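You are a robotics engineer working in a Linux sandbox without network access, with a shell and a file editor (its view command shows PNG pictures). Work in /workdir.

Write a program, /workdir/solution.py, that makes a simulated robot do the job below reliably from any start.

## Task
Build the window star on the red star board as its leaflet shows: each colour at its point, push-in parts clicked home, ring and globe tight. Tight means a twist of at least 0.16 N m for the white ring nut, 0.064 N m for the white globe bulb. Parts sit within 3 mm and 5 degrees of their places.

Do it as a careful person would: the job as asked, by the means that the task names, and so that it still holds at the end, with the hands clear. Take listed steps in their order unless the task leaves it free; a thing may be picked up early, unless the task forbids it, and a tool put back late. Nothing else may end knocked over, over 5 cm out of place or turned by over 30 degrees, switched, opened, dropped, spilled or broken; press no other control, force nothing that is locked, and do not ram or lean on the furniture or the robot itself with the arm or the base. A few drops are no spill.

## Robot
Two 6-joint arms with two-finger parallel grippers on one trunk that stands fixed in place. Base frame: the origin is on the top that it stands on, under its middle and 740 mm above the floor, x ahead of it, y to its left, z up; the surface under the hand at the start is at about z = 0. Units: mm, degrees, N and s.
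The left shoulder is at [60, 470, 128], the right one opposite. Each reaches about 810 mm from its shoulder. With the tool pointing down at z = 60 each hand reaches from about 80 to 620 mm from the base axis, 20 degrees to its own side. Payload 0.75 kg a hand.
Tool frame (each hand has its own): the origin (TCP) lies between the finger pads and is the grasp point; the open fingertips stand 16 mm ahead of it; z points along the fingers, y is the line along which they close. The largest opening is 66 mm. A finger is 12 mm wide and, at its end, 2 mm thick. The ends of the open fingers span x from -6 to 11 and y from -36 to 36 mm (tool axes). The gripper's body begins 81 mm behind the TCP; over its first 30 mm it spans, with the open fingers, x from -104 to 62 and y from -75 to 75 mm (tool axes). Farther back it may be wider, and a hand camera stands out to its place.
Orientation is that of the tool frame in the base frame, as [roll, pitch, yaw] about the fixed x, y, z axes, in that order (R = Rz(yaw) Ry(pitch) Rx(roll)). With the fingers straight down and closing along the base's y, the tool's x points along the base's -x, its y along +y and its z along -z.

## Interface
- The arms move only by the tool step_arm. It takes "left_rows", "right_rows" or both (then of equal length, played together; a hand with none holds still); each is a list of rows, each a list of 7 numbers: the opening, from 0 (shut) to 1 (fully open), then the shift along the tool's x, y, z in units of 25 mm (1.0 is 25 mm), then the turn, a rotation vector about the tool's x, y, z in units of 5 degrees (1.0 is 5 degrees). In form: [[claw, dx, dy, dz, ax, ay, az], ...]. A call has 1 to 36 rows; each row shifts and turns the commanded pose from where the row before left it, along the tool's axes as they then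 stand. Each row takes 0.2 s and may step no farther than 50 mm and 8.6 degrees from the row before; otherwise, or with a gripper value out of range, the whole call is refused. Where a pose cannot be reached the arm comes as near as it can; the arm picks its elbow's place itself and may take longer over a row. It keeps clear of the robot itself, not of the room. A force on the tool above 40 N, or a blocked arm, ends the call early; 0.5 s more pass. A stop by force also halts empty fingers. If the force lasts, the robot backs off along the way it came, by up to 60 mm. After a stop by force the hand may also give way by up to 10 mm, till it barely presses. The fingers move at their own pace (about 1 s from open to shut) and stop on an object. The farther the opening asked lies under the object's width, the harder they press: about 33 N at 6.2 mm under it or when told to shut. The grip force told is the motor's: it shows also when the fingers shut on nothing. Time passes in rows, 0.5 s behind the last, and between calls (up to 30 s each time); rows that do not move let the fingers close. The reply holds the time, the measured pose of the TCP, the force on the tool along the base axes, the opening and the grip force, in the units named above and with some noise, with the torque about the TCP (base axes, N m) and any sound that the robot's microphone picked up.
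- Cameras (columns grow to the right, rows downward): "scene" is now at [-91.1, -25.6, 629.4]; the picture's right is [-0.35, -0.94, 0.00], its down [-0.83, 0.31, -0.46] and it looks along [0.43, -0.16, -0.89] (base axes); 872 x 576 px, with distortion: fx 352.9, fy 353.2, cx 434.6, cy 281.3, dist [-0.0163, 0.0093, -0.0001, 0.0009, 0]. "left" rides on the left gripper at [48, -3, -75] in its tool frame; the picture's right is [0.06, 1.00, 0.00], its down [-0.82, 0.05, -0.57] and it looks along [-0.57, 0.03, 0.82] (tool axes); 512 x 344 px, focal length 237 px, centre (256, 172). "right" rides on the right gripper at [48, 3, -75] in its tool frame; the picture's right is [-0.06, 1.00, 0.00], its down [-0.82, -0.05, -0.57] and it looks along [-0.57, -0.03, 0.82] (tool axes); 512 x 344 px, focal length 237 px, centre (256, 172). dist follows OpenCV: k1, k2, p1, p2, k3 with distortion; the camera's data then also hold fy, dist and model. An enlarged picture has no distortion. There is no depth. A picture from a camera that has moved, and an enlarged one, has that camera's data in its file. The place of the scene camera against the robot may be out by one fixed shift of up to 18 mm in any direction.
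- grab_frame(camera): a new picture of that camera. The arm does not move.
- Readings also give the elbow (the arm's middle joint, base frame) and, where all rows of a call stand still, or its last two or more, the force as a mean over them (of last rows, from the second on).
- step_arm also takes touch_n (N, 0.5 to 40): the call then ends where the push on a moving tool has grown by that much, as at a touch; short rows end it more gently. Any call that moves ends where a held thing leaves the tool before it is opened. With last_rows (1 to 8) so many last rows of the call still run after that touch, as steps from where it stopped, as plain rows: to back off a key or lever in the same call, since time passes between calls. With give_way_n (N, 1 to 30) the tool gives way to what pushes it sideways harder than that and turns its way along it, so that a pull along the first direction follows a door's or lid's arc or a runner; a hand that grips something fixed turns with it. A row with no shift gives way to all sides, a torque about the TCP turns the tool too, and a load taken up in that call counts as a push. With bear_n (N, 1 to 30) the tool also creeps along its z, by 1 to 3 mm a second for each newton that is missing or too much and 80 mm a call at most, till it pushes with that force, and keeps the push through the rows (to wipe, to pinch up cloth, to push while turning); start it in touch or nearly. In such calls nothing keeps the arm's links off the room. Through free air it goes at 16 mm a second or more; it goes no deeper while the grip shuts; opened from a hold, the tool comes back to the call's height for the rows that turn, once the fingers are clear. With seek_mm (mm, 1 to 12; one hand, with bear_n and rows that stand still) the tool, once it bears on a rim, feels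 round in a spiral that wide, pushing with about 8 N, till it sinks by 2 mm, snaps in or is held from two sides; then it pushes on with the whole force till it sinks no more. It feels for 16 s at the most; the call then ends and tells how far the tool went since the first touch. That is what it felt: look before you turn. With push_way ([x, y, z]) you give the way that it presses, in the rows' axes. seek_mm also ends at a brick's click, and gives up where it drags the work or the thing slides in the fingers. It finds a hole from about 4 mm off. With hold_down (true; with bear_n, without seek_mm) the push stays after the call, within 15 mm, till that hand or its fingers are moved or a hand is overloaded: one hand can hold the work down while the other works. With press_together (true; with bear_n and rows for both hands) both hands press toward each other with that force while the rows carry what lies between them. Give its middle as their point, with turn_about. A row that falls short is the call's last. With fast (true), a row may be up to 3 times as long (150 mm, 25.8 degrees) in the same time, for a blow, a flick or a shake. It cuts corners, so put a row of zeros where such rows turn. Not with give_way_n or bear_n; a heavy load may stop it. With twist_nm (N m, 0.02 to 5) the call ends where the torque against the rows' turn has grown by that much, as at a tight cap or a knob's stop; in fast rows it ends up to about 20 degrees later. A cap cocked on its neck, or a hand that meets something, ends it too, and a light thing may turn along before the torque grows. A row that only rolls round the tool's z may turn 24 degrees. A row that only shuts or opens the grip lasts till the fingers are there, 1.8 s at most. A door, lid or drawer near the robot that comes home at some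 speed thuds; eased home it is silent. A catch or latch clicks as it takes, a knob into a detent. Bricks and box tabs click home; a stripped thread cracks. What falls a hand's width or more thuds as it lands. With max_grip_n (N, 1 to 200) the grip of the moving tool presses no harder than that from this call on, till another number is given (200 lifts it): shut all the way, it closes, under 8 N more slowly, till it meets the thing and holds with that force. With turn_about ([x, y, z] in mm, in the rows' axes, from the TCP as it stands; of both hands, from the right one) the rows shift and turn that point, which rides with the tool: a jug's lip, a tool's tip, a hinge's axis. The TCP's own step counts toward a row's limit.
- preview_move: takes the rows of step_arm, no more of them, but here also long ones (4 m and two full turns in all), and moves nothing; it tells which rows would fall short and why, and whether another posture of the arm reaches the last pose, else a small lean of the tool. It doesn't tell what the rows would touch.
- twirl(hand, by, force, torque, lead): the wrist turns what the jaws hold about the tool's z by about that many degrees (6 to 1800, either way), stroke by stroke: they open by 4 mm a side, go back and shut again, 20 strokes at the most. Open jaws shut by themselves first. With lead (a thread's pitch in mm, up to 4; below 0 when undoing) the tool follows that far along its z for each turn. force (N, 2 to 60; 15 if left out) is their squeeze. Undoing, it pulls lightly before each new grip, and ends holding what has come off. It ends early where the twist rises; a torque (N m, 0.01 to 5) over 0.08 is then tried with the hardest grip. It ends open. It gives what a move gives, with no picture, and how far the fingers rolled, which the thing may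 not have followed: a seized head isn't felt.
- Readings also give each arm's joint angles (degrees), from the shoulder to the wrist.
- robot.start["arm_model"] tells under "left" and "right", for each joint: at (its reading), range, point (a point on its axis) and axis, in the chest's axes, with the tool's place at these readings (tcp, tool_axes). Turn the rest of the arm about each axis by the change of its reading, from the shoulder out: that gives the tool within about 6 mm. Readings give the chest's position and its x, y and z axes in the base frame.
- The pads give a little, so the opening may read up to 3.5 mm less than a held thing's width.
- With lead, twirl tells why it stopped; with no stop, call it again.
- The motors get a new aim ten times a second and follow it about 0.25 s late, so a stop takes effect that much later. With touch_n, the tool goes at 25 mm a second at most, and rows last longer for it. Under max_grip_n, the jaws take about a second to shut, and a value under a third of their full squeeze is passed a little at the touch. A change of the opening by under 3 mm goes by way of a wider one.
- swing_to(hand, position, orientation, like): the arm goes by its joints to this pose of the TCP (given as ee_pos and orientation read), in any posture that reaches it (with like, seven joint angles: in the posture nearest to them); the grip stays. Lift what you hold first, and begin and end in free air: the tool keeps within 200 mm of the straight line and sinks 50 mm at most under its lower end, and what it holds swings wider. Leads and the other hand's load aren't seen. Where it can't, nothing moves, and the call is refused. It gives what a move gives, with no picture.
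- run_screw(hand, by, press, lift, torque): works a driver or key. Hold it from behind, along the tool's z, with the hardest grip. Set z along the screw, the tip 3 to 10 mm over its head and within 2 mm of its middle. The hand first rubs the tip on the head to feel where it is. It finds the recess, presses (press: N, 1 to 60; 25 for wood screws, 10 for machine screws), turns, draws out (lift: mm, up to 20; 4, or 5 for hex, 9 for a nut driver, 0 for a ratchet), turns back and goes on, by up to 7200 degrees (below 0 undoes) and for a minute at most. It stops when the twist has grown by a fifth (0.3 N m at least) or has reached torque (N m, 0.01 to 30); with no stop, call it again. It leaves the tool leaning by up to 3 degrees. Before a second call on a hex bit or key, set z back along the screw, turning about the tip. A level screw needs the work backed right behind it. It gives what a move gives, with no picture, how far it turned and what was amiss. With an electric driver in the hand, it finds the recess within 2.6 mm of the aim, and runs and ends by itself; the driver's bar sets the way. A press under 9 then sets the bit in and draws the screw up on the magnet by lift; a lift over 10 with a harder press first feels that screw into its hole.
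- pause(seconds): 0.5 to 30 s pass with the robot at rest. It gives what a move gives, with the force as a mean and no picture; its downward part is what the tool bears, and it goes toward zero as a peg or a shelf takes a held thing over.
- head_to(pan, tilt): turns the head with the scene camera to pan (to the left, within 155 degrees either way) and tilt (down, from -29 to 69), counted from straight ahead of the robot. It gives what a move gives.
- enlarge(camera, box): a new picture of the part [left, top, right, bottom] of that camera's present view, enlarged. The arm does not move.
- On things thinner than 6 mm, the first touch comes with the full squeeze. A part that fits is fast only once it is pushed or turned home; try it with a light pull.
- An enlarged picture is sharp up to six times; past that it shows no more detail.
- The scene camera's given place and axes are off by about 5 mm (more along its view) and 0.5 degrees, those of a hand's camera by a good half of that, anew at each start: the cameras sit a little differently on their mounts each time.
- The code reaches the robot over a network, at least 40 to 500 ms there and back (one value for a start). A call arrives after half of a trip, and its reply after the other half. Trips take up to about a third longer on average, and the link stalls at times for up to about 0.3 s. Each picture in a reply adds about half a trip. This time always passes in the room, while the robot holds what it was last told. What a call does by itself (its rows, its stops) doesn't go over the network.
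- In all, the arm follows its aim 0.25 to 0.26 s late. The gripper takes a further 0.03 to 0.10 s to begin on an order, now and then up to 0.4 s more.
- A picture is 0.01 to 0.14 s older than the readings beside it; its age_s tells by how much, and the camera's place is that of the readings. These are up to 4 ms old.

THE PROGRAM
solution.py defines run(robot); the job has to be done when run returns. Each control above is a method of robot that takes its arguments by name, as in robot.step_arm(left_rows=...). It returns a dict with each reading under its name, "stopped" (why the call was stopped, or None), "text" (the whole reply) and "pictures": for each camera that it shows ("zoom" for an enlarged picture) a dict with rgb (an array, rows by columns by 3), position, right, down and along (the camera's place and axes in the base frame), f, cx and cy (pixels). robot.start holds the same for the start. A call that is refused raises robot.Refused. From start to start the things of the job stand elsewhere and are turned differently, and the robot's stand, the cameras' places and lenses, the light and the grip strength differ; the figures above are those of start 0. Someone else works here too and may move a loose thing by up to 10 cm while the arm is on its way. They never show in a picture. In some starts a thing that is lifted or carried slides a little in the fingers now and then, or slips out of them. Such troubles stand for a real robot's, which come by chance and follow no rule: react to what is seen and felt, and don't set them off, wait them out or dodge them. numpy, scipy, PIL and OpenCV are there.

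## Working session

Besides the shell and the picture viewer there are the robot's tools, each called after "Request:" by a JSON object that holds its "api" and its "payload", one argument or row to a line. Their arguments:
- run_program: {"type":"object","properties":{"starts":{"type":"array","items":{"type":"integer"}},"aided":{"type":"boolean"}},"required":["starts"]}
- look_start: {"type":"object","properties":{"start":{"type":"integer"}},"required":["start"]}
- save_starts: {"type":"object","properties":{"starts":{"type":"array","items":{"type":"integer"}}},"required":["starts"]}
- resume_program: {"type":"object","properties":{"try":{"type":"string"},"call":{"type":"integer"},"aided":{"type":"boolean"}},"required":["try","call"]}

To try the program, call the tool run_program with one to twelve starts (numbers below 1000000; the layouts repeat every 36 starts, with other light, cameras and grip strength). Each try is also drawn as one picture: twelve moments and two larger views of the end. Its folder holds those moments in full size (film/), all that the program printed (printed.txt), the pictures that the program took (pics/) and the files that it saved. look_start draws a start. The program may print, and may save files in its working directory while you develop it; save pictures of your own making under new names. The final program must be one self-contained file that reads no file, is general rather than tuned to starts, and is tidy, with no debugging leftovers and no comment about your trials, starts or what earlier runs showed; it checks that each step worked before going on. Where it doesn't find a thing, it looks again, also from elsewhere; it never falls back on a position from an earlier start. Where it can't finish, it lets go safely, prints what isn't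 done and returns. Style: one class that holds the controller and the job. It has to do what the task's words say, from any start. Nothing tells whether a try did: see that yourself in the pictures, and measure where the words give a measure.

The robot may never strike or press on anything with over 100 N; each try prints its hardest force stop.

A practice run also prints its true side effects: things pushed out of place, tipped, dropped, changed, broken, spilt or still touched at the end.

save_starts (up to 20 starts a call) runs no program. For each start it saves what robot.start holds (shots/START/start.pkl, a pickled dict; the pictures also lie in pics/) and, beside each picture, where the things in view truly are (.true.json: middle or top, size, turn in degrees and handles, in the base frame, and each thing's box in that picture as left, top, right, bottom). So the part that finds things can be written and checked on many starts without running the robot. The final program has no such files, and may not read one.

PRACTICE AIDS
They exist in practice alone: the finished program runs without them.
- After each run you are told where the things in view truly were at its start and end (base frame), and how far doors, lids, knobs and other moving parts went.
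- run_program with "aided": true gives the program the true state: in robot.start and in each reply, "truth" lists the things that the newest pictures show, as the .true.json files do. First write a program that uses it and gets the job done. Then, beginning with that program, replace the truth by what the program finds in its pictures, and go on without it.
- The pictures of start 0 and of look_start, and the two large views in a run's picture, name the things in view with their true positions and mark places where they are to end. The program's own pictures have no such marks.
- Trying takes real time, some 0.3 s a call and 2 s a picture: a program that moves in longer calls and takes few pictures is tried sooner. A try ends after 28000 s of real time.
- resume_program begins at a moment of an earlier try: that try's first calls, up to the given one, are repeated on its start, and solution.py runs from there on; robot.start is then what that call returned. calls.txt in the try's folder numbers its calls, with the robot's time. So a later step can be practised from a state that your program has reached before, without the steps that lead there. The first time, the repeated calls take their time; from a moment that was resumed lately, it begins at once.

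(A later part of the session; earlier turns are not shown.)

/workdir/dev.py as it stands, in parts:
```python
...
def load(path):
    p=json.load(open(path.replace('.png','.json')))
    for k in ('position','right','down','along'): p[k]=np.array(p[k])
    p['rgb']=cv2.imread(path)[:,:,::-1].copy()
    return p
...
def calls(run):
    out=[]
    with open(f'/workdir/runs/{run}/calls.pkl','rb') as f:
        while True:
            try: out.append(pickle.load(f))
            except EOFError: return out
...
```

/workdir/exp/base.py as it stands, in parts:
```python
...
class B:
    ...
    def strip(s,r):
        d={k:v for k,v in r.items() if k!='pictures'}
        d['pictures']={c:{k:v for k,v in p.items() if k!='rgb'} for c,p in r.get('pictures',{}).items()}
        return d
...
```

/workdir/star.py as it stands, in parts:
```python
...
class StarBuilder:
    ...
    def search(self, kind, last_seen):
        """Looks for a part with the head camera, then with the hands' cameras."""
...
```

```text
truly, at the start (base frame, mm): gold star middle [368.0, 248.0, 19.0], turned -90.0 degrees; silver reflector cup middle [247.0, -555.0, 7.0], turned -1.0 degrees; silver reflector cup middle [287.0, -469.0, 18.0], turned 52.0 degrees; silver reflector cup middle [335.0, -543.0, 14.0], turned -104.0 degrees; silver reflector cup middle [184.0, -408.0, 7.0], turned -61.0 degrees; silver reflector cup middle [202.0, -314.0, 7.0], turned 78.0 degrees; glass fuse middle [513.0, 99.0, 14.0], turned 75.0 degrees; white lamp holder middle [376.0, -322.0, 36.0], turned 44.0 degrees; white ring nut middle [327.0, -397.0, 17.0], turned -76.0 degrees; white globe bulb middle [356.0, -251.0, 41.0], turned 40.0 degrees; green lamp sleeve middle [283.0, -307.0, 31.0], turned 101.0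 degrees; yellow push-in bulb middle [401.0, -545.0, 27.0], turned -74.0 degrees; green lamp sleeve middle [456.0, -274.0, 31.0], turned -102.0 degrees; red push-in bulb middle [187.0, -189.0, 27.0], turned 67.0 degrees; green lamp sleeve middle [202.0, -139.0, 20.0], turned -17.0 degrees; blue push-in bulb middle [532.0, -447.0, 22.0], turned 72.0 degrees
truly, at the end (base frame, mm): gold star middle [364.0, -79.0, 45.0], turned 53.0 degrees; silver reflector cup middle [315.0, -127.0, 48.0], turned -13.0 degrees; silver reflector cup middle [315.0, -42.0, 48.0], turned -151.0 degrees; silver reflector cup middle [290.0, -109.0, 116.0], turned 69.0 degrees; silver reflector cup middle [396.0, -16.0, 48.0], turned 167.0 degrees; silver reflector cup middle [445.0, -85.0, 48.0], turned -147.0 degrees; white lamp holder middle [373.0, -85.0, 48.0], turned 6.0 degrees; white ring nut middle [373.0, -85.0, 59.0], turned -70.0 degrees; white globe bulb middle [357.0, -250.0, 41.0], turned 41.0 degrees; green lamp sleeve middle [314.0, -127.0, 43.0], turned 125.0 degrees; yellow push-in bulb middle [445.0, -86.0, 78.0], turned -17.0 degrees; green lamp sleeve middle [445.0, -86.0, 43.0], turned -91.0 degrees; red push-in bulb middle [396.0, -17.0, 78.0], turned 55.0 degrees; green lamp sleeve middle [396.0, -17.0, 43.0], turned -30.0 degrees; blue push-in bulb middle [315.0, -42.0, 78.0], turned -5.0 degrees; green lamp sleeve middle [394.0, -154.0, 43.0], turned 139.0 degrees
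purple bulb: the part does not go home.
purple bulb: stopped in row 2 (right hand): the force on the tool passed its limit at 40 N (the readings are from after the stop); the commanded pose is now the measured one.
white globe bulb: the part is not where it was.
white globe bulb: the part is not where it was.
white globe bulb: the part is not where it was.
white globe bulb: the part is not where it was.
white globe bulb: the part is not where it was.
white globe bulb: the part is not where it was.
white globe bulb: stopped in row 29 (right hand): the arm was blocked (upper arm on something outside); the commanded pose is now the measured one.
Traceback (most recent call last):
  File "solution.py", line 1970, in run
    StarBuilder(robot).build()
    ~~~~~~~~~~~~~~~~~~~~~~~~^^
  File "solution.py", line 1954, in build
    self.fill(place)
    ~~~~~~~~~^^^^^^^
  File "solution.py", line 1927, in fill
    self.search(place["kind"], self.last_seen)
    ~~~~~~~~~~~^^^^^^^^^^^^^^^^^^^^^^^^^^^^^^^
  File "solution.py", line 1577, in search
    part = self.look_round(kind, point * [1, 1, 0] + Z * 25, 270, 125)
  File "solution.py", line 1567, in look_round
    D.note('round', kind, point, [(round(p["merit"], 2), p["pose"][:3, 3], D.err(kind, p["pose"])) for p in seen]); D.dump('round_' + kind, view, pose=seen[0]["pose"] if seen else pose_of(point))  #dev
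    ~~~~~~^^^^^^^^^^^^^^^^^^^^^^^^^^^^^^^^^^^^^^^^^^^^^^^^^^^^^^^^^^^^^^^^^^^^^^^^^^^^^^^^^^^^^^^^^^^^^^^^^^^^^^^^
  File "solution.py", line 1984, in note
    print('ABORT',file=D.f); raise Abort('dev cap')
                             ^^^^^^^^^^^^^^^^^^^^^^
<run_path>.Abort: dev cap

start 6: the program crashed; ended at 442 s after 268 calls; force stops 0; side effects: none; picture: runs/022_start6/film.png
truly, at the start (base frame, mm): gold star middle [404.0, 210.0, 19.0], turned -90.0 degrees; silver reflector cup middle [418.0, -408.0, 18.0], turned -169.0 degrees; silver reflector cup middle [384.0, -322.0, 18.0], turned -66.0 degrees; silver reflector cup middle [175.0, -366.0, 7.0], turned 122.0 degrees; silver reflector cup middle [283.0, -489.0, 18.0], turned -117.0 degrees; silver reflector cup middle [204.0, -167.0, 7.0], turned -125.0 degrees; glass fuse middle [217.0, -1.0, 3.0], turned 57.0 degrees; white lamp holder middle [365.0, -602.0, 17.0], turned -174.0 degrees; white ring nut middle [424.0, -254.0, 17.0], turned 100.0 degrees; white globe bulb middle [216.0, -292.0, 30.0], turned -143.0 degrees; green lamp sleeve middle [188.0, -426.0, 20.0], turned 31.0 degrees; yellow push-in bulb middle [505.0, -565.0, 27.0], turned 125.0 degrees; green lamp sleeve middle [379.0, -461.0, 31.0], turned 53.0 degrees; red push-in bulb middle [439.0, -351.0, 20.0], turned -136.0 degrees; green lamp sleeve middle [341.0, -246.0, 31.0], turned 172.0 degrees; blue push-in bulb middle [251.0, -367.0, 38.0], turned 173.0 degrees
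truly, at the end (base frame, mm): gold star middle [404.0, 210.0, 19.0], turned -90.0 degrees; silver reflector cup middle [418.0, -408.0, 18.0], turned -169.0 degrees; silver reflector cup middle [384.0, -322.0, 18.0], turned -66.0 degrees; silver reflector cup middle [175.0, -366.0, 7.0], turned 122.0 degrees; silver reflector cup middle [283.0, -489.0, 18.0], turned -117.0 degrees; silver reflector cup middle [204.0, -167.0, 7.0], turned -125.0 degrees; glass fuse middle [333.0, -86.0, 30.0], turned 90.0 degrees; white lamp holder middle [365.0, -605.0, 17.0], turned -172.0 degrees; white ring nut middle [424.0, -254.0, 17.0], turned 100.0 degrees; white globe bulb middle [216.0, -292.0, 30.0], turned -143.0 degrees; green lamp sleeve middle [188.0, -426.0, 20.0], turned 31.0 degrees; yellow push-in bulb middle [505.0, -565.0, 27.0], turned 125.0 degrees; green lamp sleeve middle [379.0, -461.0, 31.0], turned 53.0 degrees; red push-in bulb middle [439.0, -351.0, 20.0], turned -136.0 degrees; green lamp sleeve middle [341.0, -246.0, 31.0], turned 172.0 degrees; blue push-in bulb middle [251.0, -367.0, 38.0], turned 173.0 degrees
white lamp holder: the fingers did not close on the part.
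white lamp holder: the fingers did not close on the part.
white lamp holder: the fingers did not close on the part.
white lamp holder: the fingers did not close on the part.
white lamp holder: the fingers did not close on the part.
white lamp holder: the fingers did not close on the part.
white lamp holder: the fingers did not close on the part.
white lamp holder: the fingers did not close on the part.
white lamp holder: the fingers did not close on the part.
Traceback (most recent call last):
  File "solution.py", line 1970, in run
    StarBuilder(robot).build()
    ~~~~~~~~~~~~~~~~~~~~~~~~^^
  File "solution.py", line 1954, in build
    self.fill(place)
    ~~~~~~~~~^^^^^^^
  File "solution.py", line 1927, in fill
    self.search(place["kind"], self.last_seen)
    ~~~~~~~~~~~^^^^^^^^^^^^^^^^^^^^^^^^^^^^^^^
  File "solution.py", line 1577, in search
    part = self.look_round(kind, point * [1, 1, 0] + Z * 25, 270, 125)
  File "solution.py", line 1567, in look_round
    D.note('round', kind, point, [(round(p["merit"], 2), p["pose"][:3, 3], D.err(kind, p["pose"])) for p in seen]); D.dump('round_' + kind, view, pose=seen[0]["pose"] if seen else pose_of(point))  #dev
    ~~~~~~^^^^^^^^^^^^^^^^^^^^^^^^^^^^^^^^^^^^^^^^^^^^^^^^^^^^^^^^^^^^^^^^^^^^^^^^^^^^^^^^^^^^^^^^^^^^^^^^^^^^^^^^
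  File "solution.py", line 1984, in note
    print('ABORT',file=D.f); raise Abort('dev cap')
                             ^^^^^^^^^^^^^^^^^^^^^^
<run_path>.Abort: dev cap

start 7: the program ran to its end; ended at 1488 s after 1102 calls; force stops 1, the hardest at 40 N; side effects: none; picture: runs/022_start7/film.png
truly, at the start (base frame, mm): gold star middle [404.0, 210.0, 19.0], turned -90.0 degrees; silver reflector cup middle [214.0, -101.0, 7.0], turned -18.0 degrees; silver reflector cup middle [214.0, -34.0, 7.0], turned -19.0 degrees; silver reflector cup middle [239.0, -341.0, 18.0], turned -12.0 degrees; silver reflector cup middle [311.0, -263.0, 18.0], turned 135.0 degrees; silver reflector cup middle [232.0, -476.0, 16.0], turned -86.0 degrees; glass fuse middle [234.0, 78.0, 12.0], turned -171.0 degrees; white lamp holder middle [313.0, -567.0, 25.0], turned -59.0 degrees; white ring nut middle [419.0, -273.0, 17.0], turned 11.0 degrees; white globe bulb middle [508.0, -336.0, 41.0], turned 76.0 degrees; green lamp sleeve middle [333.0, -381.0, 31.0], turned -40.0 degrees; yellow push-in bulb middle [465.0, -492.0, 38.0], turned -4.0 degrees; green lamp sleeve middle [379.0, -568.0, 10.0], turned 7.0 degrees; red push-in bulb middle [412.0, -441.0, 38.0], turned -131.0 degrees; green lamp sleeve middle [247.0, -533.0, 31.0], turned 156.0 degrees; blue push-in bulb middle [181.0, -316.0, 27.0], turned 96.0 degrees
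truly, at the end (base frame, mm): gold star middle [377.0, -96.0, 45.0], turned -163.0 degrees; silver reflector cup middle [316.0, -42.0, 48.0], turned 103.0 degrees; silver reflector cup middle [397.0, -17.0, 48.0], turned 31.0 degrees; silver reflector cup middle [314.0, -127.0, 48.0], turned 0.0 degrees; silver reflector cup middle [445.0, -86.0, 48.0], turned 100.0 degrees; silver reflector cup middle [394.0, -153.0, 48.0], turned -140.0 degrees; white lamp holder middle [373.0, -85.0, 48.0], turned -75.0 degrees; white ring nut middle [373.0, -85.0, 59.0], turned 16.0 degrees; white globe bulb middle [373.0, -85.0, 87.0], turned -68.0 degrees; green lamp sleeve middle [445.0, -86.0, 43.0], turned -18.0 degrees; yellow push-in bulb middle [445.0, -86.0, 78.0], turned 7.0 degrees; green lamp sleeve middle [394.0, -154.0, 43.0], turned -160.0 degrees; red push-in bulb middle [396.0, -17.0, 78.0], turned 1.0 degrees; green lamp sleeve middle [314.0, -126.0, 43.0], turned -134.0 degrees; blue push-in bulb middle [315.0, -42.0, 78.0], turned -42.0 degrees; green lamp sleeve middle [396.0, -17.0, 43.0], turned 139.0 degrees
green lamp sleeve: the fingers did not close on the part.
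blue bulb: stopped in row 14 (right hand): the arm was blocked (upper arm on something outside); the commanded pose is now the measured one.
While freeing the right hand: stopped in row 3 (right hand): the arm was blocked (upper arm on something outside); the commanded pose is now the measured one.
While freeing the right hand: stopped in row 3 (right hand): the arm was blocked (upper arm on something outside); the commanded pose is now the measured one.
While freeing the right hand: stopped in row 3 (right hand): the arm was blocked (upper arm on something outside); the commanded pose is now the measured one.
blue bulb: stopped in row 10 (right hand): the arm was blocked (upper arm on something outside); the commanded pose is now the measured one.
While freeing the right hand: stopped in row 4 (right hand): the arm was blocked (upper arm on something outside); the commanded pose is now the measured one.
While freeing the right hand: stopped in row 3 (right hand): the arm was blocked (upper arm on something outside); the commanded pose is now the measured one.
While freeing the right hand: stopped in row 3 (right hand): the arm was blocked (upper arm on something outside); the commanded pose is now the measured one.
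blue bulb: stopped in row 1 (right hand): the force on the tool passed its limit at 40 N (the readings are from after the stop); the commanded pose is now the measured one.
The star is built.

start 9: the program crashed; ended at 1585 s after 1042 calls; force stops 0; side effects: st cup3 is still touched; picture: runs/022_start9/film.png
truly, at the start (base frame, mm): gold star middle [330.0, 211.0, 19.0], turned 96.0 degrees; silver reflector cup middle [203.0, -136.0, 7.0], turned -125.0 degrees; silver reflector cup middle [196.0, -454.0, 7.0], turned -32.0 degrees; silver reflector cup middle [317.0, -424.0, 18.0], turned 87.0 degrees; silver reflector cup middle [217.0, -328.0, 7.0], turned 122.0 degrees; silver reflector cup middle [177.0, -208.0, 7.0], turned 59.0 degrees; glass fuse middle [178.0, -58.0, 3.0], turned 154.0 degrees; white lamp holder middle [339.0, -567.0, 25.0], turned 46.0 degrees; white ring nut middle [405.0, -327.0, 17.0], turned -90.0 degrees; white globe bulb middle [282.0, -250.0, 41.0], turned -88.0 degrees; green lamp sleeve middle [239.0, -390.0, 31.0], turned 31.0 degrees; yellow push-in bulb middle [450.0, -560.0, 27.0], turned 33.0 degrees; green lamp sleeve middle [218.0, -273.0, 20.0], turned -30.0 degrees; red push-in bulb middle [445.0, -521.0, 38.0], turned -15.0 degrees; green lamp sleeve middle [457.0, -391.0, 31.0], turned -107.0 degrees; blue push-in bulb middle [532.0, -412.0, 22.0], turned -87.0 degrees
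truly, at the end (base frame, mm): gold star middle [385.0, -85.0, 45.0], turned -90.0 degrees; silver reflector cup middle [444.0, -86.0, 48.0], turned -40.0 degrees; silver reflector cup middle [395.0, -153.0, 48.0], turned 65.0 degrees; silver reflector cup middle [314.0, -128.0, 48.0], turned 72.0 degrees; silver reflector cup middle [307.0, -308.0, 170.0], turned -152.0 degrees; silver reflector cup middle [460.0, -466.0, 25.0], turned -163.0 degrees; white lamp holder middle [373.0, -86.0, 48.0], turned 33.0 degrees; white ring nut middle [373.0, -86.0, 59.0], turned -105.0 degrees; white globe bulb middle [282.0, -250.0, 41.0], turned -88.0 degrees; green lamp sleeve middle [314.0, -43.0, 43.0], turned 63.0 degrees; yellow push-in bulb middle [445.0, -85.0, 78.0], turned 143.0 degrees; green lamp sleeve middle [445.0, -85.0, 43.0], turned -40.0 degrees; red push-in bulb middle [457.0, -460.0, 26.0], turned 20.0 degrees; green lamp sleeve middle [395.0, -17.0, 43.0], turned -68.0 degrees; blue push-in bulb middle [306.0, -309.0, 168.0], turned -147.0 degrees; green lamp sleeve middle [315.0, -128.0, 43.0], turned -15.0 degrees
blue bulb: the part is not where it was.
blue bulb: the part is not where it was.
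blue bulb: the part is not where it was.
blue bulb: the part is not where it was.
blue bulb: the part is not where it was.
orange bulb: the part is not where it was.
orange bulb: the part is not where it was.
orange bulb: the part is not where it was.
orange bulb: the part is not where it was.
Traceback (most recent call last):
  File "solution.py", line 1970, in run
    StarBuilder(robot).build()
    ~~~~~~~~~~~~~~~~~~~~~~~~^^
  File "solution.py", line 1954, in build
    self.fill(place)
    ~~~~~~~~~^^^^^^^
  File "solution.py", line 1927, in fill
    self.search(place["kind"], self.last_seen)
    ~~~~~~~~~~~^^^^^^^^^^^^^^^^^^^^^^^^^^^^^^^
  File "solution.py", line 1577, in search
    part = self.look_round(kind, point * [1, 1, 0] + Z * 25, 270, 125)
  File "solution.py", line 1567, in look_round
    D.note('round', kind, point, [(round(p["merit"], 2), p["pose"][:3, 3], D.err(kind, p["pose"])) for p in seen]); D.dump('round_' + kind, view, pose=seen[0]["pose"] if seen else pose_of(point))  #dev
    ~~~~~~^^^^^^^^^^^^^^^^^^^^^^^^^^^^^^^^^^^^^^^^^^^^^^^^^^^^^^^^^^^^^^^^^^^^^^^^^^^^^^^^^^^^^^^^^^^^^^^^^^^^^^^^
  File "solution.py", line 1984, in note
    print('ABORT',file=D.f); raise Abort('dev cap')
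                             ^^^^^^^^^^^^^^^^^^^^^^
<run_path>.Abort: dev cap

start 10: the program ran to its end; ended at 1698 s after 1190 calls; force stops 0; side effects: none; picture: runs/022_start10/film.png
truly, at the start (base frame, mm): gold star middle [404.0, 210.0, 19.0], turned -90.0 degrees; silver reflector cup middle [212.0, -229.0, 7.0], turned 172.0 degrees; silver reflector cup middle [217.0, -174.0, 7.0], turned -81.0 degrees; silver reflector cup middle [180.0, -286.0, 7.0], turned 96.0 degrees; silver reflector cup middle [391.0, -339.0, 18.0], turned 143.0 degrees; silver reflector cup middle [205.0, -417.0, 7.0], turned -19.0 degrees; glass fuse middle [245.0, 19.0, 14.0], turned -123.0 degrees; white lamp holder middle [188.0, -351.0, 25.0], turned 169.0 degrees; white ring nut middle [439.0, -270.0, 17.0], turned -91.0 degrees; white globe bulb middle [402.0, -434.0, 41.0], turned -27.0 degrees; green lamp sleeve middle [404.0, -513.0, 31.0], turned 88.0 degrees; yellow push-in bulb middle [257.0, -417.0, 38.0], turned 125.0 degrees; green lamp sleeve middle [202.0, 3.0, 20.0], turned 139.0 degrees; red push-in bulb middle [354.0, -236.0, 38.0], turned -148.0 degrees; green lamp sleeve middle [332.0, -524.0, 31.0], turned 4.0 degrees; blue push-in bulb middle [392.0, -573.0, 27.0], turned 178.0 degrees
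truly, at the end (base frame, mm): gold star middle [377.0, -73.0, 45.0], turned -19.0 degrees; silver reflector cup middle [397.0, -17.0, 48.0], turned -155.0 degrees; silver reflector cup middle [316.0, -42.0, 48.0], turned 34.0 degrees; silver reflector cup middle [314.0, -126.0, 48.0], turned 72.0 degrees; silver reflector cup middle [444.0, -86.0, 48.0], turned 132.0 degrees; silver reflector cup middle [394.0, -153.0, 48.0], turned 76.0 degrees; white lamp holder middle [373.0, -85.0, 48.0], turned 166.0 degrees; white ring nut middle [373.0, -85.0, 59.0], turned -83.0 degrees; white globe bulb middle [373.0, -85.0, 87.0], turned -125.0 degrees; green lamp sleeve middle [396.0, -17.0, 43.0], turned -152.0 degrees; yellow push-in bulb middle [445.0, -86.0, 78.0], turned 159.0 degrees; green lamp sleeve middle [445.0, -86.0, 43.0], turned 103.0 degrees; red push-in bulb middle [396.0, -17.0, 78.0], turned 149.0 degrees; green lamp sleeve middle [316.0, -42.0, 43.0], turned 75.0 degrees; blue push-in bulb middle [316.0, -42.0, 78.0], turned -111.0 degrees; green lamp sleeve middle [394.0, -154.0, 43.0], turned 63.0 degrees
red bulb: the part does not go home.
blue bulb: the part is not where it was.
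blue bulb: the part is not where it was.
blue bulb: the part is not where it was.
blue bulb: the part is not where it was.
purple bulb: the part is nowhere to be seen.
The star is built.

start 11: the program ran to its end; ended at 1908 s after 1196 calls; force stops 0; side effects: none; picture: runs/022_start11/film.png
truly, at the start (base frame, mm): gold star middle [404.0, 210.0, 19.0], turned -90.0 degrees; silver reflector cup middle [195.0, -291.0, 7.0], turned 54.0 degrees; silver reflector cup middle [354.0, -292.0, 18.0], turned -84.0 degrees; silver reflector cup middle [282.0, -324.0, 18.0], turned 128.0 degrees; silver reflector cup middle [335.0, -469.0, 18.0], turned -90.0 degrees; silver reflector cup middle [326.0, -238.0, 18.0], turned 11.0 degrees; glass fuse middle [222.0, -39.0, 3.0], turned 121.0 degrees; white lamp holder middle [260.0, -500.0, 36.0], turned 95.0 degrees; white ring nut middle [439.0, -429.0, 17.0], turned -18.0 degrees; white globe bulb middle [354.0, -620.0, 30.0], turned 105.0 degrees; green lamp sleeve middle [221.0, -159.0, 20.0], turned -29.0 degrees; yellow push-in bulb middle [390.0, -367.0, 38.0], turned -33.0 degrees; green lamp sleeve middle [182.0, -96.0, 20.0], turned 64.0 degrees; red push-in bulb middle [452.0, -350.0, 38.0], turned -81.0 degrees; green lamp sleeve middle [208.0, -375.0, 20.0], turned 8.0 degrees; blue push-in bulb middle [217.0, -234.0, 27.0], turned 86.0 degrees
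truly, at the end (base frame, mm): gold star middle [378.0, -95.0, 45.0], turned -163.0 degrees; silver reflector cup middle [316.0, -42.0, 48.0], turned 146.0 degrees; silver reflector cup middle [397.0, -17.0, 48.0], turned -36.0 degrees; silver reflector cup middle [314.0, -125.0, 48.0], turned 127.0 degrees; silver reflector cup middle [394.0, -153.0, 48.0], turned 17.0 degrees; silver reflector cup middle [445.0, -86.0, 48.0], turned 143.0 degrees; white lamp holder middle [373.0, -85.0, 48.0], turned 152.0 degrees; white ring nut middle [373.0, -85.0, 59.0], turned 74.0 degrees; white globe bulb middle [373.0, -85.0, 87.0], turned 42.0 degrees; green lamp sleeve middle [445.0, -86.0, 43.0], turned -53.0 degrees; yellow push-in bulb middle [445.0, -86.0, 78.0], turned -21.0 degrees; green lamp sleeve middle [397.0, -16.0, 43.0], turned 40.0 degrees; red push-in bulb middle [397.0, -16.0, 78.0], turned -46.0 degrees; green lamp sleeve middle [316.0, -41.0, 43.0], turned 67.0 degrees; blue push-in bulb middle [316.0, -41.0, 78.0], turned 97.0 degrees; green lamp sleeve middle [395.0, -153.0, 43.0], turned 111.0 degrees
glass fuse: the part is not where it was.
orange bulb: the fingers did not close on the part.
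orange bulb: the fingers did not close on the part.
orange bulb: the fingers did not close on the part.
white globe bulb: the part is not where it was.
Not done: 3 part that popped loose

start 12: the program ran to its end; ended at 1352 s after 996 calls; force stops 1, the hardest at 40 N; side effects: none; picture: runs/022_start12/film.png
truly, at the start (base frame, mm): gold star middle [401.0, 236.0, 19.0], turned -90.0 degrees; silver reflector cup middle [227.0, -523.0, 13.0], turned 22.0 degrees; silver reflector cup middle [322.0, -509.0, 18.0], turned -67.0 degrees; silver reflector cup middle [177.0, -307.0, 7.0], turned 10.0 degrees; silver reflector cup middle [208.0, -446.0, 7.0], turned -118.0 degrees; silver reflector cup middle [450.0, -253.0, 18.0], turned -108.0 degrees; glass fuse middle [244.0, 148.0, 14.0], turned -46.0 degrees; white lamp holder middle [216.0, -368.0, 25.0], turned -116.0 degrees; white ring nut middle [379.0, -407.0, 17.0], turned -5.0 degrees; white globe bulb middle [363.0, -326.0, 41.0], turned 5.0 degrees; green lamp sleeve middle [184.0, 41.0, 20.0], turned -3.0 degrees; yellow push-in bulb middle [233.0, -204.0, 18.0], turned 153.0 degrees; green lamp sleeve middle [337.0, -255.0, 31.0], turned 9.0 degrees; red push-in bulb middle [427.0, -341.0, 38.0], turned -100.0 degrees; green lamp sleeve middle [184.0, -132.0, 20.0], turned -16.0 degrees; blue push-in bulb middle [456.0, -481.0, 38.0], turned -97.0 degrees
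truly, at the end (base frame, mm): gold star middle [376.0, -74.0, 45.0], turned -20.0 degrees; silver reflector cup middle [314.0, -126.0, 48.0], turned 67.0 degrees; silver reflector cup middle [316.0, -41.0, 48.0], turned 87.0 degrees; silver reflector cup middle [397.0, -17.0, 48.0], turned -30.0 degrees; silver reflector cup middle [393.0, -154.0, 48.0], turned -11.0 degrees; silver reflector cup middle [445.0, -87.0, 48.0], turned -149.0 degrees; white lamp holder middle [373.0, -85.0, 48.0], turned -108.0 degrees; white ring nut middle [373.0, -85.0, 59.0], turned 128.0 degrees; white globe bulb middle [373.0, -85.0, 87.0], turned 171.0 degrees; green lamp sleeve middle [396.0, -17.0, 43.0], turned -27.0 degrees; yellow push-in bulb middle [445.0, -86.0, 78.0], turned -104.0 degrees; green lamp sleeve middle [445.0, -86.0, 43.0], turned 20.0 degrees; red push-in bulb middle [396.0, -17.0, 78.0], turned -5.0 degrees; green lamp sleeve middle [315.0, -42.0, 43.0], turned -28.0 degrees; blue push-in bulb middle [315.0, -42.0, 78.0], turned -41.0 degrees; green lamp sleeve middle [394.0, -154.0, 43.0], turned -102.0 degrees
glass fuse: the part does not go home.
silver reflector cup: the fingers did not close on the part.
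silver reflector cup: the fingers did not close on the part.
blue bulb: stopped in row 1 (right hand): the force on the tool passed its limit at 40 N (the readings are from after the stop); the commanded pose is now the measured one.
The star is built.

start 13: the program ran to its end; ended at 1233 s after 1018 calls; force stops 0; side effects: none; picture: runs/022_start13/film.png
truly, at the start (base frame, mm): gold star middle [404.0, 210.0, 19.0], turned -90.0 degrees; silver reflector cup middle [284.0, -245.0, 18.0], turned -176.0 degrees; silver reflector cup middle [335.0, -329.0, 18.0], turned -90.0 degrees; silver reflector cup middle [360.0, -447.0, 18.0], turned 89.0 degrees; silver reflector cup middle [273.0, -371.0, 18.0], turned -35.0 degrees; silver reflector cup middle [203.0, -287.0, 7.0], turned -57.0 degrees; glass fuse middle [252.0, -81.0, 14.0], turned 83.0 degrees; white lamp holder middle [328.0, -504.0, 36.0], turned 152.0 degrees; white ring nut middle [403.0, -343.0, 17.0], turned -94.0 degrees; white globe bulb middle [301.0, -568.0, 30.0], turned 108.0 degrees; green lamp sleeve middle [264.0, -312.0, 31.0], turned 26.0 degrees; yellow push-in bulb middle [454.0, -534.0, 38.0], turned 83.0 degrees; green lamp sleeve middle [202.0, -176.0, 20.0], turned -89.0 degrees; red push-in bulb middle [242.0, -233.0, 20.0], turned 94.0 degrees; green lamp sleeve middle [409.0, -263.0, 31.0], turned -170.0 degrees; blue push-in bulb middle [394.0, -546.0, 27.0], turned 132.0 degrees
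truly, at the end (base frame, mm): gold star middle [376.0, -95.0, 45.0], turned -163.0 degrees; silver reflector cup middle [445.0, -87.0, 48.0], turned -176.0 degrees; silver reflector cup middle [396.0, -17.0, 48.0], turned -41.0 degrees; silver reflector cup middle [394.0, -154.0, 48.0], turned -163.0 degrees; silver reflector cup middle [314.0, -127.0, 48.0], turned -24.0 degrees; silver reflector cup middle [316.0, -42.0, 48.0], turned 36.0 degrees; white lamp holder middle [373.0, -85.0, 48.0], turned 173.0 degrees; white ring nut middle [373.0, -85.0, 59.0], turned -78.0 degrees; white globe bulb middle [373.0, -85.0, 87.0], turned 120.0 degrees; green lamp sleeve middle [315.0, -42.0, 43.0], turned 60.0 degrees; yellow push-in bulb middle [445.0, -86.0, 78.0], turned 132.0 degrees; green lamp sleeve middle [396.0, -17.0, 43.0], turned -102.0 degrees; red push-in bulb middle [396.0, -17.0, 78.0], turned 67.0 degrees; green lamp sleeve middle [445.0, -86.0, 43.0], turned -159.0 degrees; blue push-in bulb middle [315.0, -42.0, 78.0], turned -156.0 degrees; green lamp sleeve middle [394.0, -154.0, 43.0], turned -160.0 degrees
purple bulb: the part does not go home.
The star is built.

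start 14: the program ran to its end; ended at 1438 s after 1013 calls; force stops 0; side effects: none; picture: runs/022_start14/film.png
truly, at the start (base frame, mm): gold star middle [404.0, 210.0, 19.0], turned -90.0 degrees; silver reflector cup middle [347.0, -550.0, 12.0], turned -61.0 degrees; silver reflector cup middle [318.0, -416.0, 18.0], turned 86.0 degrees; silver reflector cup middle [275.0, -361.0, 18.0], turned -89.0 degrees; silver reflector cup middle [216.0, -339.0, 7.0], turned 25.0 degrees; silver reflector cup middle [375.0, -246.0, 18.0], turned 24.0 degrees; glass fuse middle [189.0, 71.0, 3.0], turned 40.0 degrees; white lamp holder middle [195.0, -437.0, 25.0], turned -31.0 degrees; white ring nut middle [251.0, -546.0, 13.0], turned -35.0 degrees; white globe bulb middle [446.0, -318.0, 41.0], turned 66.0 degrees; green lamp sleeve middle [217.0, -161.0, 20.0], turned -69.0 degrees; yellow push-in bulb middle [509.0, -247.0, 38.0], turned 64.0 degrees; green lamp sleeve middle [175.0, -289.0, 20.0], turned -74.0 degrees; red push-in bulb middle [212.0, -262.0, 27.0], turned -172.0 degrees; green lamp sleeve middle [213.0, -27.0, 20.0], turned -40.0 degrees; blue push-in bulb middle [194.0, -204.0, 27.0], turned 69.0 degrees
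truly, at the end (base frame, mm): gold star middle [385.0, -86.0, 45.0], turned -91.0 degrees; silver reflector cup middle [394.0, -153.0, 48.0], turned -46.0 degrees; silver reflector cup middle [315.0, -127.0, 48.0], turned 110.0 degrees; silver reflector cup middle [397.0, -17.0, 48.0], turned -70.0 degrees; silver reflector cup middle [316.0, -42.0, 48.0], turned 145.0 degrees; silver reflector cup middle [446.0, -86.0, 48.0], turned -11.0 degrees; white lamp holder middle [373.0, -85.0, 48.0], turned -1.0 degrees; white ring nut middle [373.0, -85.0, 59.0], turned -11.0 degrees; white globe bulb middle [373.0, -85.0, 88.0], turned -54.0 degrees; green lamp sleeve middle [316.0, -42.0, 43.0], turned -71.0 degrees; yellow push-in bulb middle [445.0, -86.0, 78.0], turned 70.0 degrees; green lamp sleeve middle [314.0, -126.0, 43.0], turned -62.0 degrees; red push-in bulb middle [396.0, -17.0, 78.0], turned 175.0 degrees; green lamp sleeve middle [396.0, -17.0, 43.0], turned -64.0 degrees; blue push-in bulb middle [316.0, -42.0, 78.0], turned 68.0 degrees; green lamp sleeve middle [395.0, -154.0, 43.0], turned 120.0 degrees
gold star: stopped in row 11 (left hand): the held thing left the tool; the commanded pose is now the measured one.
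Not done: 2 part that popped loose
```

```bash
cd /workdir && cat > exp/sumlog.py <<'E'
import sys,re
# usage: sumlog.py RUN starts...  -> only steps that were not clean
run=sys.argv[1]
for s in sys.argv[2:]:
    out=[]; cur=[]; 
    for l in open(f'/workdir/runs/{run}_start{s}/log.txt'):
        m=re.match(r'\[(\d+) (\d+)s\] +(.*)',l)
        if not m: cur.append(l.strip()[:20]); continue
        n,t,r=m.groups(); w=r.split()
        if w[0]=='PLAN': cur.append(f"@{n} {w[1]}({float(w[3]):.0f} t{'/'.join(re.search(r'tilts (\d+) (\d+) (\d+)',r).groups())}{'' if 'rest None' in r else ' >'})")
        elif w[0]=='PRESSED': cur.append(f"p{float(w[3]):.0f}{'!' if w[4]!='0' else ''}")
        elif w[0]=='TROUBLE': cur.append('T:'+('blocked' if 'blocked' in r else 'force' if 'limit' in r else ''.join(w[-3:]).replace(' ','')[:12] if 'left the tool' not in r else 'dropped'))
        elif w[0]=='AGAIN': cur.append('again:'+w[1])
        elif w[0]=='>' and 'heard' in r:
            h=re.search(r"'heard': '([^']*)'",r).group(1)
            if h!='snap' or (cur and cur[-1].startswith('again')): cur.append(f'<{h}@{n}>')
        elif w[0]=='STATE' and w[1]=='DONE':
            if len(cur)>2: out.append(' '.join(cur))
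            cur=[]
        elif w[0]=='END': cur.append(f'END {t}s')
    print(f'{s}:',' | '.join(out+[' '.join(cur)])[:1100])
E
python exp/sumlog.py 022 0 3 4 5 6 7 9 10 11 12 13 14
```

```text
0: @12 fuse(23 t90/24/0 >) T:force @35 fuse(24 t90/24/0 >) T:force @49 fuse(27 t90/24/0 >) T:force @75 fuse(0 t90/0/0) T:whereitwas @94 fuse(4 t90/0/0) @96 fuse(3 t100/15/0) T:onthepart @123 fuse(8 t90/0/0) T:whereitwas @166 fuse(13 t90/20/20) p1! | @737 red(4 t0/25/25) p1! <pop@772> again:red <snap@783> | @829 orange(1 t0/15/15) p2 p2 p2 p2 p2 p2 T:notgohome @1014 orange(16 t87/3/4 >) @1037 orange(11 t86/31/55) p1! | END 1746s
3: @137 sleeve(0 t0/0/0) T:whereitwas @147 sleeve(0 t0/0/0) p2! | @557 yellow(2 t0/15/15) p1! <pop@590> again:yellow again:yellow | @623 red(3 t0/15/15) T:whereitwas T:atthepart T:atthepart T:atthepart T:atthepart T:atthepart T:atthepart T:atthepart ABORT
4: @14 fuse(1 t90/0/0) T:whereitwas @34 fuse(3 t90/0/0) p-4! | @549 cup(1 t0/0/0) p19 p0 | @702 blue(1 t0/15/15) p2 p2 p2 p2 p2 p2 T:notgohome @902 blue(15 t87/3/4 >) @924 blue(11 t86/31/55) p1! | @958 orange(1 t0/15/15) p1 <pop@1001> <pop, pop@1002> p1! <pop@1019> again:orange again:orange | @1054 purple(2 t0/15/15) T:whereitwas @1061 purple(12 t85/30/55) T:whereitwas @1068 purple(15 t85/30/55) T:whereitwas @1075 purple(15 t85/40/45) T:force T:blocked <thud@1089> T:blocked T:blocked T:blocked T:blocked T:blocked T:blocked T:blocked T:blocked T:blocked T:blocked T:blocked END 1510s
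5: @13 fuse(15 t90/12/0 >) @46 fuse(0 t90/0/0) p2! | @672 blue(21 t76/14/4 >) @695 blue(10 t86/31/55) p0! | @728 orange(4 t0/15/15) p1! <pop@760> again:orange <snap@769> | @779 purple(1 t0/15/15) p3 p3 p3 p3 p3 p3 T:notgohome @946 purple(15 t87/3/4 >) @969 purple(11 t86/31/55) p1! <pop@997> again:purple T:force | @1006 globe(3 t0/25/25) T:whereitwas @1014 globe(3 t0/25/25) T:whereitwas @1020 globe(3 t0/25/25) T:whereitwas @1038 globe(3 t0/25/25) T:whereitwas @1056 globe(3 t0/25/25) T:whereitwas @1074 globe(3 t0/25/25) T:whereitwas T:blocked ABORT
6: @51 holder(26 t98/12/12 >) T:onthepart @72 holder(27 t98/27/27 >) T:onthepart @92 holder(29 t98/12/12 >) T:onthepart @114 holder(31 t97/28/27 >) T:onthepart @134 holder(33 t97/13/12 >) T:onthepart @155 holder(33 t98/27/27 >) T:onthepart @184 holder(35 t97/39/37 >) T:onthepart @212 holder(37 t97/13/12 >) T:onthepart @241 holder(37 t97/28/27 >) T:onthepart ABORT
7: @122 sleeve(2 t0/15/15) T:onthepart @149 sleeve(1 t0/15/15) p1! | @239 sleeve(24 t95/19/14 >) @264 sleeve(10 t96/34/62) p0! | @355 nut(0 t0/0/0) p12 p1 | @671 blue(2 t0/15/15) T:blocked @690 blue(2 t0/15/15) T:blocked @709 blue(2 t0/15/15) p2 p2 p1 p2 p2 T:force @905 blue(15 t88/2/4 >) @930 blue(11 t86/31/55) p0! | @965 orange(1 t0/15/15) @967 orange(2 t0/15/15) p1! | @996 purple(2 t0/15/15) p1! <pop@1023> again:purple <snap@1036> | END 1488s
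9: @625 red(2 t0/15/15) p1! <pop@652> again:red <snap@670> <pop@673> again:red | @688 blue(18 t74/16/4 >) T:whereitwas @696 blue(22 t80/10/4 >) T:whereitwas @716 blue(25 t82/8/4 >) T:whereitwas @771 blue(25 t83/27/24 >) T:whereitwas @827 blue(25 t82/8/4 >) T:whereitwas @846 blue(25 t79/31/24 >) @870 blue(11 t86/31/55) p13 p13 p13 p13 p1! again:blue <pop@975> again:blue <pop@1004> | @1007 orange(2 t0/15/15) T:whereitwas @1015 orange(12 t87/32/55) T:whereitwas @1023 orange(15 t87/32/55) T:whereitwas @1032 orange(15 t87/3/4 >) T:whereitwas ABORT
10: @230 sleeve(18 t95/15/14 >) @255 sleeve(11 t96/34/62) p1! | @290 star(9 t0/35/35) p25 p1 | @627 yellow(2 t0/15/15) p1! <pop@653> again:yellow <snap@663> | @673 red(2 t0/15/15) p1 p1 p1 p1 p1 p1 T:notgohome @856 red(15 t88/2/4 >) @880 red(10 t86/31/55) p1! | @914 blue(6 t0/0/0) T:whereitwas @930 blue(6 t0/0/0) T:whereitwas @946 blue(8 t0/0/0) T:whereitwas @964 blue(7 t0/15/15) T:whereitwas @982 blue(8 t0/15/15) p-1! | T:tobeseen @1065 purple(20 t84/6/4 >) @1089 purple(11 t86/31/55) p0! | END 1698s
11: @12 fuse(9 t90/20/20) T:whereitwas @30 fuse(17 t90/24/0 >) @51 fuse(1 t90/0/0) p1! | @430 cup(2 t0/15/15) p23 p1 | @583 cup(1 t0/0/0) p22 p1 | @628 yellow(2 t0/15/15) p1! <pop@655> again:yellow <snap@665> | @701 blue(2 t0/15/15) p2 p2 p2 p2! <pop@801> again:blue <snap@817> | @820 orange(4 t0/15/15) T:onthepart @837 orange(4 t0/15/15) T:onthepart @851 orange(7 t0/15/15) T:onthepart @871 orange(9 t0/15/15) p2! | @898 purple(1 t0/15/15) p2! <pop@925> again:purple <snap@942> <pop@943> again:purple | @963 globe(13 t180/35/15 >) @986 globe(5 t70/35/35) T:whereitwas @995 globe(4 t69/34/35) p-0 again:globe again:purple again:orange <pop@1129> again:blue again:red again:yellow <pop@1191> | END 1907s
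12: @14 fuse(9 t90/23/20) T:notgohome @63 fuse(1 t90/0/0) p0! | @509 cup(1 t0/0/0) T:onthepart @528 cup(1 t0/0/0) p0 | @603 cup(1 t0/0/0) T:onthepart @622 cup(2 t0/15/15) p1 | @726 blue(2 t0/15/15) p2 T:force @808 blue(15 t87/3/4 >) @831 blue(11 t86/31/55) p1! | END 1352s
13: @701 purple(2 t0/15/15) p2 p2 p2 p2 p2 p2 T:notgohome @897 purple(16 t87/3/4 >) @919 purple(11 t86/31/55) p-0! | END 1233s
14: @253 star(8 t0/25/25) T:dropped @281 star(7 t0/25/25) p2 | @589 yellow(3 t0/15/15) p1! <pop@620> again:yellow <snap@635> <pop@636> | @736 purple(2 t0/15/15) p0! <pop@771> again:purple again:purple | @809 globe(3 t0/25/25) p-0 again:globe again:purple <snap@929> <pop@930> again:orange again:blue again:red <pop@977> again:yellow <pop@998> <pop@1009> | END 1437s
```

```bash
cd /workdir && cat > exp/pops.py <<'E'
import sys,re; sys.path[:0]=['/workdir']
from dev import *
for run in sys.argv[1:]:
    C=calls(run); L=open(f'runs/{run}/log.txt').read().split('\n'); out=[]
    for j,l in enumerate(L):
        m=re.match(r'\[(\d+) \d+s\] PLAN (\w+).*tilts \d+ \d+ (\d+)',l)
        if m: tilt=m.group(3)
        m=re.match(r'\[(\d+) \d+s\] grip ([\d.]+)',l)
        if m: w0=m.group(2)
        m=re.match(r'\[(\d+) \d+s\] +push ([\d.]+) \[(.*?)\] ([-\d.]+)',l)
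        if m: load=m.group(4); off=np.array(m.group(3).split(),float)
        m=re.match(r'\[(\d+) \d+s\] PRESSED (yellow|red|blue|orange|purple) 0 ([-\d.]+) (\d|snap)?',l)
        if m:
            n=int(m.group(1)); f=sorted(x for x in glob.glob(f'runs/{run}/v*_held_*.pkl') if int(x.split('/v')[-1][:4])<=n)[-1]; d=pickle.load(open(f,'rb'))
            h=np.linalg.inv(d['pose'])@[3.7,0,13,1]; t=np.degrees(np.arctan2(d['pose'][0,2],-d['pose'][2,2]))
            xo=(d['pose'][:3,:3]@[h[0],h[1],0])[0]
            print(run[9:],m.group(2)[:3],f't{t:.0f} h{h[2]+27:.1f} x{xo:.1f} w{w0}>{C[n-1][2]["right_gripper_width"]} load {float(load):.0f} off {np.hypot(*off[:2]):.1f}',[C[i][2].get('heard') or '' for i in range(n-1,n+3)])
E
python exp/pops.py 022_start{0,3,4,5,7,9,10,11,12,13,14} | sed "s/', '/,/g" | paste - - 
```

```text
0 yel t-14 h38.0 x2.5 w16.9>16.7 load 3 off 0.3 ['snap,,,']	0 red t-26 h13.7 x-0.1 w14.1>14.4 load 31 off 1.0 ['snap,pop,,']
0 blu t-15 h17.8 x-0.2 w14.4>14.4 load 2 off 0.4 ['snap,,,']	0 ora t-14 h13.5 x-0.2 w13.9>14.1 load 32 off 0.1 [',,,']
0 ora t-54 h17.9 x0.1 w16.3>16.3 load 2 off 0.3 ['snap,,,']	0 pur t-15 h15.8 x-1.2 w14.1>14.1 load 3 off 0.6 ['snap,,,']
3 yel t-15 h16.3 x0.6 w14.5>14.5 load 7 off 0.6 ['snap,,,pop']	4 yel t-14 h15.9 x-1.1 w14.1>14.1 load 5 off 0.5 ['snap,,,']
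4 red t-15 h17.9 x-0.6 w14.5>14.3 load 2 off 0.2 ['snap,,,']	4 blu t-14 h13.6 x0.5 w13.9>14.1 load 32 off 0.3 [',,,']
4 blu t-55 h16.1 x0.0 w15.6>15.4 load 2 off 0.9 ['snap,,,']	4 ora t-15 h14.6 x0.8 w14.1>14.3 load 35 off 0.5 [',snap,pop,pop, pop']
5 yel t-16 h16.2 x0.2 w14.5>14.5 load 4 off 0.5 ['snap,,,']	5 red t-14 h15.6 x0.3 w14.2>14.2 load 4 off 0.4 ['snap,,,']
5 blu t-55 h14.5 x-0.5 w15.0>15.0 load 7 off 0.2 ['snap,,,']	5 ora t-14 h14.2 x-0.8 w14.2>14.5 load 23 off 0.3 ['snap,,pop,']
5 pur t-15 h13.3 x-0.0 w14.2>14.5 load 33 off 0.5 [',,,']	5 pur t-55 h14.7 x-0.8 w14.8>14.8 load 17 off 2.0 ['snap,,,pop']
7 yel t-14 h16.6 x-0.4 w14.3>14.3 load 8 off 0.3 ['snap,,,']	7 red t-15 h14.6 x-0.2 w14.3>14.3 load 5 off 0.4 ['snap,,,']
7 blu t-13 h12.8 x-0.2 w14.0>14.0 load 30 off 0.9 [',,,']	7 blu t-55 h16.2 x-0.6 w15.7>15.7 load 5 off 0.9 ['snap,,,']
7 ora t-15 h16.2 x-0.8 w14.7>14.7 load 4 off 0.5 ['snap,,,']	7 pur t-15 h14.4 x-0.1 w14.0>14.0 load 9 off 0.7 ['snap,pop,,']
9 yel t15 h17.3 x1.0 w14.6>14.6 load -0 off 1.3 ['snap,,,']	9 red t-15 h15.6 x0.3 w14.1>14.1 load 6 off 0.8 ['snap,pop,,']
9 blu t-56 h15.7 x-0.1 w15.5>15.4 load 14 off 0.3 [',,,']	10 yel t-14 h14.6 x-0.4 w13.9>13.9 load 5 off 0.1 ['snap,pop,,']
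10 red t-14 h14.0 x-0.4 w13.9>13.9 load 32 off 1.0 [',,,']	10 red t-55 h17.8 x-0.6 w16.3>16.1 load 2 off 1.3 ['snap,,,']
10 blu t15 h17.3 x-0.1 w14.5>14.4 load 4 off 0.8 ['snap,,,']	10 ora t-15 h18.2 x0.1 w15.0>14.8 load 3 off 0.6 ['snap,,,']
10 pur t-55 h15.9 x-0.0 w15.4>15.4 load 3 off 0.9 ['snap,,,']	11 yel t-15 h14.8 x-1.1 w14.1>14.1 load 8 off 1.1 ['snap,pop,,']
11 red t-14 h15.2 x0.0 w14.5>14.5 load 2 off 0.5 ['snap,,,']	11 blu t-13 h13.3 x0.4 w13.9>14.1 load 32 off 0.2 [',,,']
11 ora t-14 h16.5 x0.2 w14.5>14.5 load 3 off 0.7 ['snap,,,']	11 pur t-15 h14.4 x0.4 w14.1>14.1 load 10 off 0.8 ['snap,,pop,']
12 yel t-45 h16.9 x-0.4 w15.5>15.5 load 4 off 0.3 ['snap,,,']	12 red t-14 h14.5 x-0.5 w14.3>14.3 load 7 off 0.2 ['snap,,,']
12 blu t-14 h13.1 x-1.2 w14.1>14.3 load 31 off 0.9 [',,,']	12 blu t-54 h15.7 x-0.3 w15.8>15.8 load 2 off 0.2 ['snap,,,']
12 ora t-14 h14.3 x0.6 w14.5>14.7 load 7 off 0.8 ['snap,,,']	12 pur t-13 h14.6 x-0.4 w14.7>14.7 load 7 off 0.1 ['snap,,,']
13 yel t-15 h15.3 x-0.6 w14.3>14.3 load 3 off 0.4 ['snap,,,']	13 red t-62 h15.9 x-0.3 w15.2>15.2 load 9 off 1.7 ['snap,,,']
13 blu t-15 h17.1 x0.6 w14.3>14.3 load 5 off 0.2 ['snap,,,']	13 ora t-15 h14.9 x1.1 w14.1>14.1 load 5 off 0.8 ['snap,,,']
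13 pur t-14 h13.0 x1.2 w14.1>14.3 load 36 off 0.5 [',,,']	13 pur t-53 h17.7 x0.0 w16.3>16.3 load 2 off 1.7 ['snap,,,']
14 yel t-13 h14.0 x-1.2 w14.0>14.0 load 27 off 0.2 ['snap,pop,,']	14 red t-15 h15.9 x0.4 w14.8>14.6 load 1 off 0.2 ['snap,,,']
14 blu t-14 h15.4 x-1.0 w14.2>14.2 load 5 off 0.1 ['snap,,,']	14 ora t-15 h16.7 x0.7 w14.8>14.8 load 5 off 0.6 ['snap,,,']
14 pur t-15 h15.2 x0.8 w14.6>14.6 load 4 off 0.6 ['snap,pop,,']	
```

```bash
cd /workdir && cat > exp/show.py <<'E'
import sys; sys.path[:0]=['/workdir']
from dev import *
C=calls(sys.argv[1]); h=sys.argv[4] if len(sys.argv)>4 else 'right'
for i in range(int(sys.argv[2])-1,int(sys.argv[3])):
    n,k,r,e=C[i]
    if 'clock' in r:
        rows=np.array(k.get(h+'_rows',[[0]*7]))
        print(i+1,len(rows),(rows[:,1:4].sum(0)*25).round(1),np.array(r[h+'_ee_pos']),np.array(r[h+'_orientation']).round(),np.array(r[h+'_wrist_force']).round(),r[h+'_gripper_width'],r.get('heard') or '',e[h][1][1:3],(r['stopped'] or '')[:20])
E
python exp/show.py 022_start3 584 591; python exp/show.py 022_start10 651 655; python exp/show.py 022_start9 650 654;  python exp/show.py 022_start5 993 997
```

```text
584 1 [0.1 0.2 1.3] [445.7 -83.8  82.9] [-176.   12. -118.] [1. 2. 2.] 14.5  [ 0.3  -0.15] 
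585 1 [ 0.6 -0.   2.1] [445.8 -84.   81.9] [-176.   12. -118.] [1. 1. 2.] 14.5  [ 0.55 -0.15] 
586 1 [1.4 0.8 5.2] [445.5 -84.3  77.9] [-177.   12. -118.] [-2. -1.  5.] 14.5  [ 0.55 -0.15] 
587 1 [-0.3  0.5  0.8] [445.4 -84.3  77.1] [-177.   12. -119.] [ 2.  1. 10.] 14.5 snap [ 0.55 -0.15] 
588 1 [ 6.2  2.1 13.4] [445.5 -84.3  77.2] [-177.   12. -119.] [-5. -5. 14.] 14.5  [ 0.55 -0.15] 
589 1 [0. 0. 0.] [444.3 -85.3  65.8] [-177.   10. -119.] [-2. -1.  6.] 23.1  [ 0.55 -0.15] 
590 4 [ -9.6  -7.1 -54.7] [442.7 -88.4  97.8] [-177.    9. -119.] [ 2.  1. -3.] 23.3 pop [ 0.55 -0.15] 
591 7 [ 3.8  4.2 -7.7] [441.8 -89.7 125.5] [-176.   13. -131.] [1. 1. 3.] 23.5  [-1.01  0.21] 
651 1 [ 2.5 -0.8  7.4] [444.3 -86.   83.8] [ 175.   16. -139.] [2. 3. 6.] 13.9  [-0.93  1.13] 
652 1 [ 3.3 -1.3  4.4] [444.3 -86.   82.9] [ 175.   16. -139.] [1. 1. 7.] 13.9 snap [-0.93  1.13] 
653 1 [-0.3  0.1 -1.5] [444.2 -86.   82.8] [ 175.   16. -139.] [0. 1. 9.] 13.9 pop [-0.93  1.13] 
654 1 [0. 0. 0.] [442.6 -87.5  78.1] [ 175.   15. -139.] [ 2. -0.  2.] 34.0  [-0.93  1.13] 
655 4 [-15.4   6.2 -59.9] [437.7 -91.3 120.8] [ 175.   15. -138.] [-1. -0. -4.] 34.0  [-0.93  1.13] 
650 1 [ 0.5 -0.1  1.8] [396.3 -15.2  83.8] [ 176.   16. -137.] [-0.  0.  4.] 14.0  [-0.66 -0.3 ] 
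651 1 [ 3.3 -1.   4.7] [396.1 -15.   83. ] [ 176.   16. -137.] [-4. -2.  7.] 14.1 snap [-0.66 -0.3 ] 
652 1 [-0.5  0.  -1.6] [396.  -15.1  82.8] [ 176.   16. -137.] [-4. -4.  6.] 14.1 pop [-0.66 -0.3 ] 
653 1 [0. 0. 0.] [395.  -16.6  76.5] [ 176.   15. -137.] [1. 1. 3.] 34.2  [-0.66 -0.3 ] 
654 4 [-15.2   6.5 -59.4] [391.1 -20.3 119. ] [ 176.   15. -137.] [ 0.  1. -3.] 34.2  [-0.66 -0.3 ] 
993 1 [ 1.  -0.1  0.8] [ 397.  -160.1   75.1] [174.  55. -52.] [ 1. -2. 14.] 14.8  [-0.39 -0.1 ] 
994 1 [7.3 2.5 2.1] [ 397.2 -160.1   74.1] [174.  54. -52.] [-2. -2. 19.] 14.8 snap [-0.39 -0.1 ] 
995 1 [-9.2 -2.8 -6.2] [ 397.2 -160.    74.1] [174.  54. -52.] [-0.  0.  9.] 14.8  [-0.39 -0.1 ] 
996 1 [0. 0. 0.] [ 397.3 -161.7   68.4] [174.  54. -52.] [0. 0. 4.] 27.0  [-0.39 -0.1 ] 
997 4 [-30.4  -3.1 -44.6] [ 402.4 -165.2  102. ] [174.  54. -51.] [-1.  3. -4.] 28.0 pop [-0.39 -0.1 ] 
```

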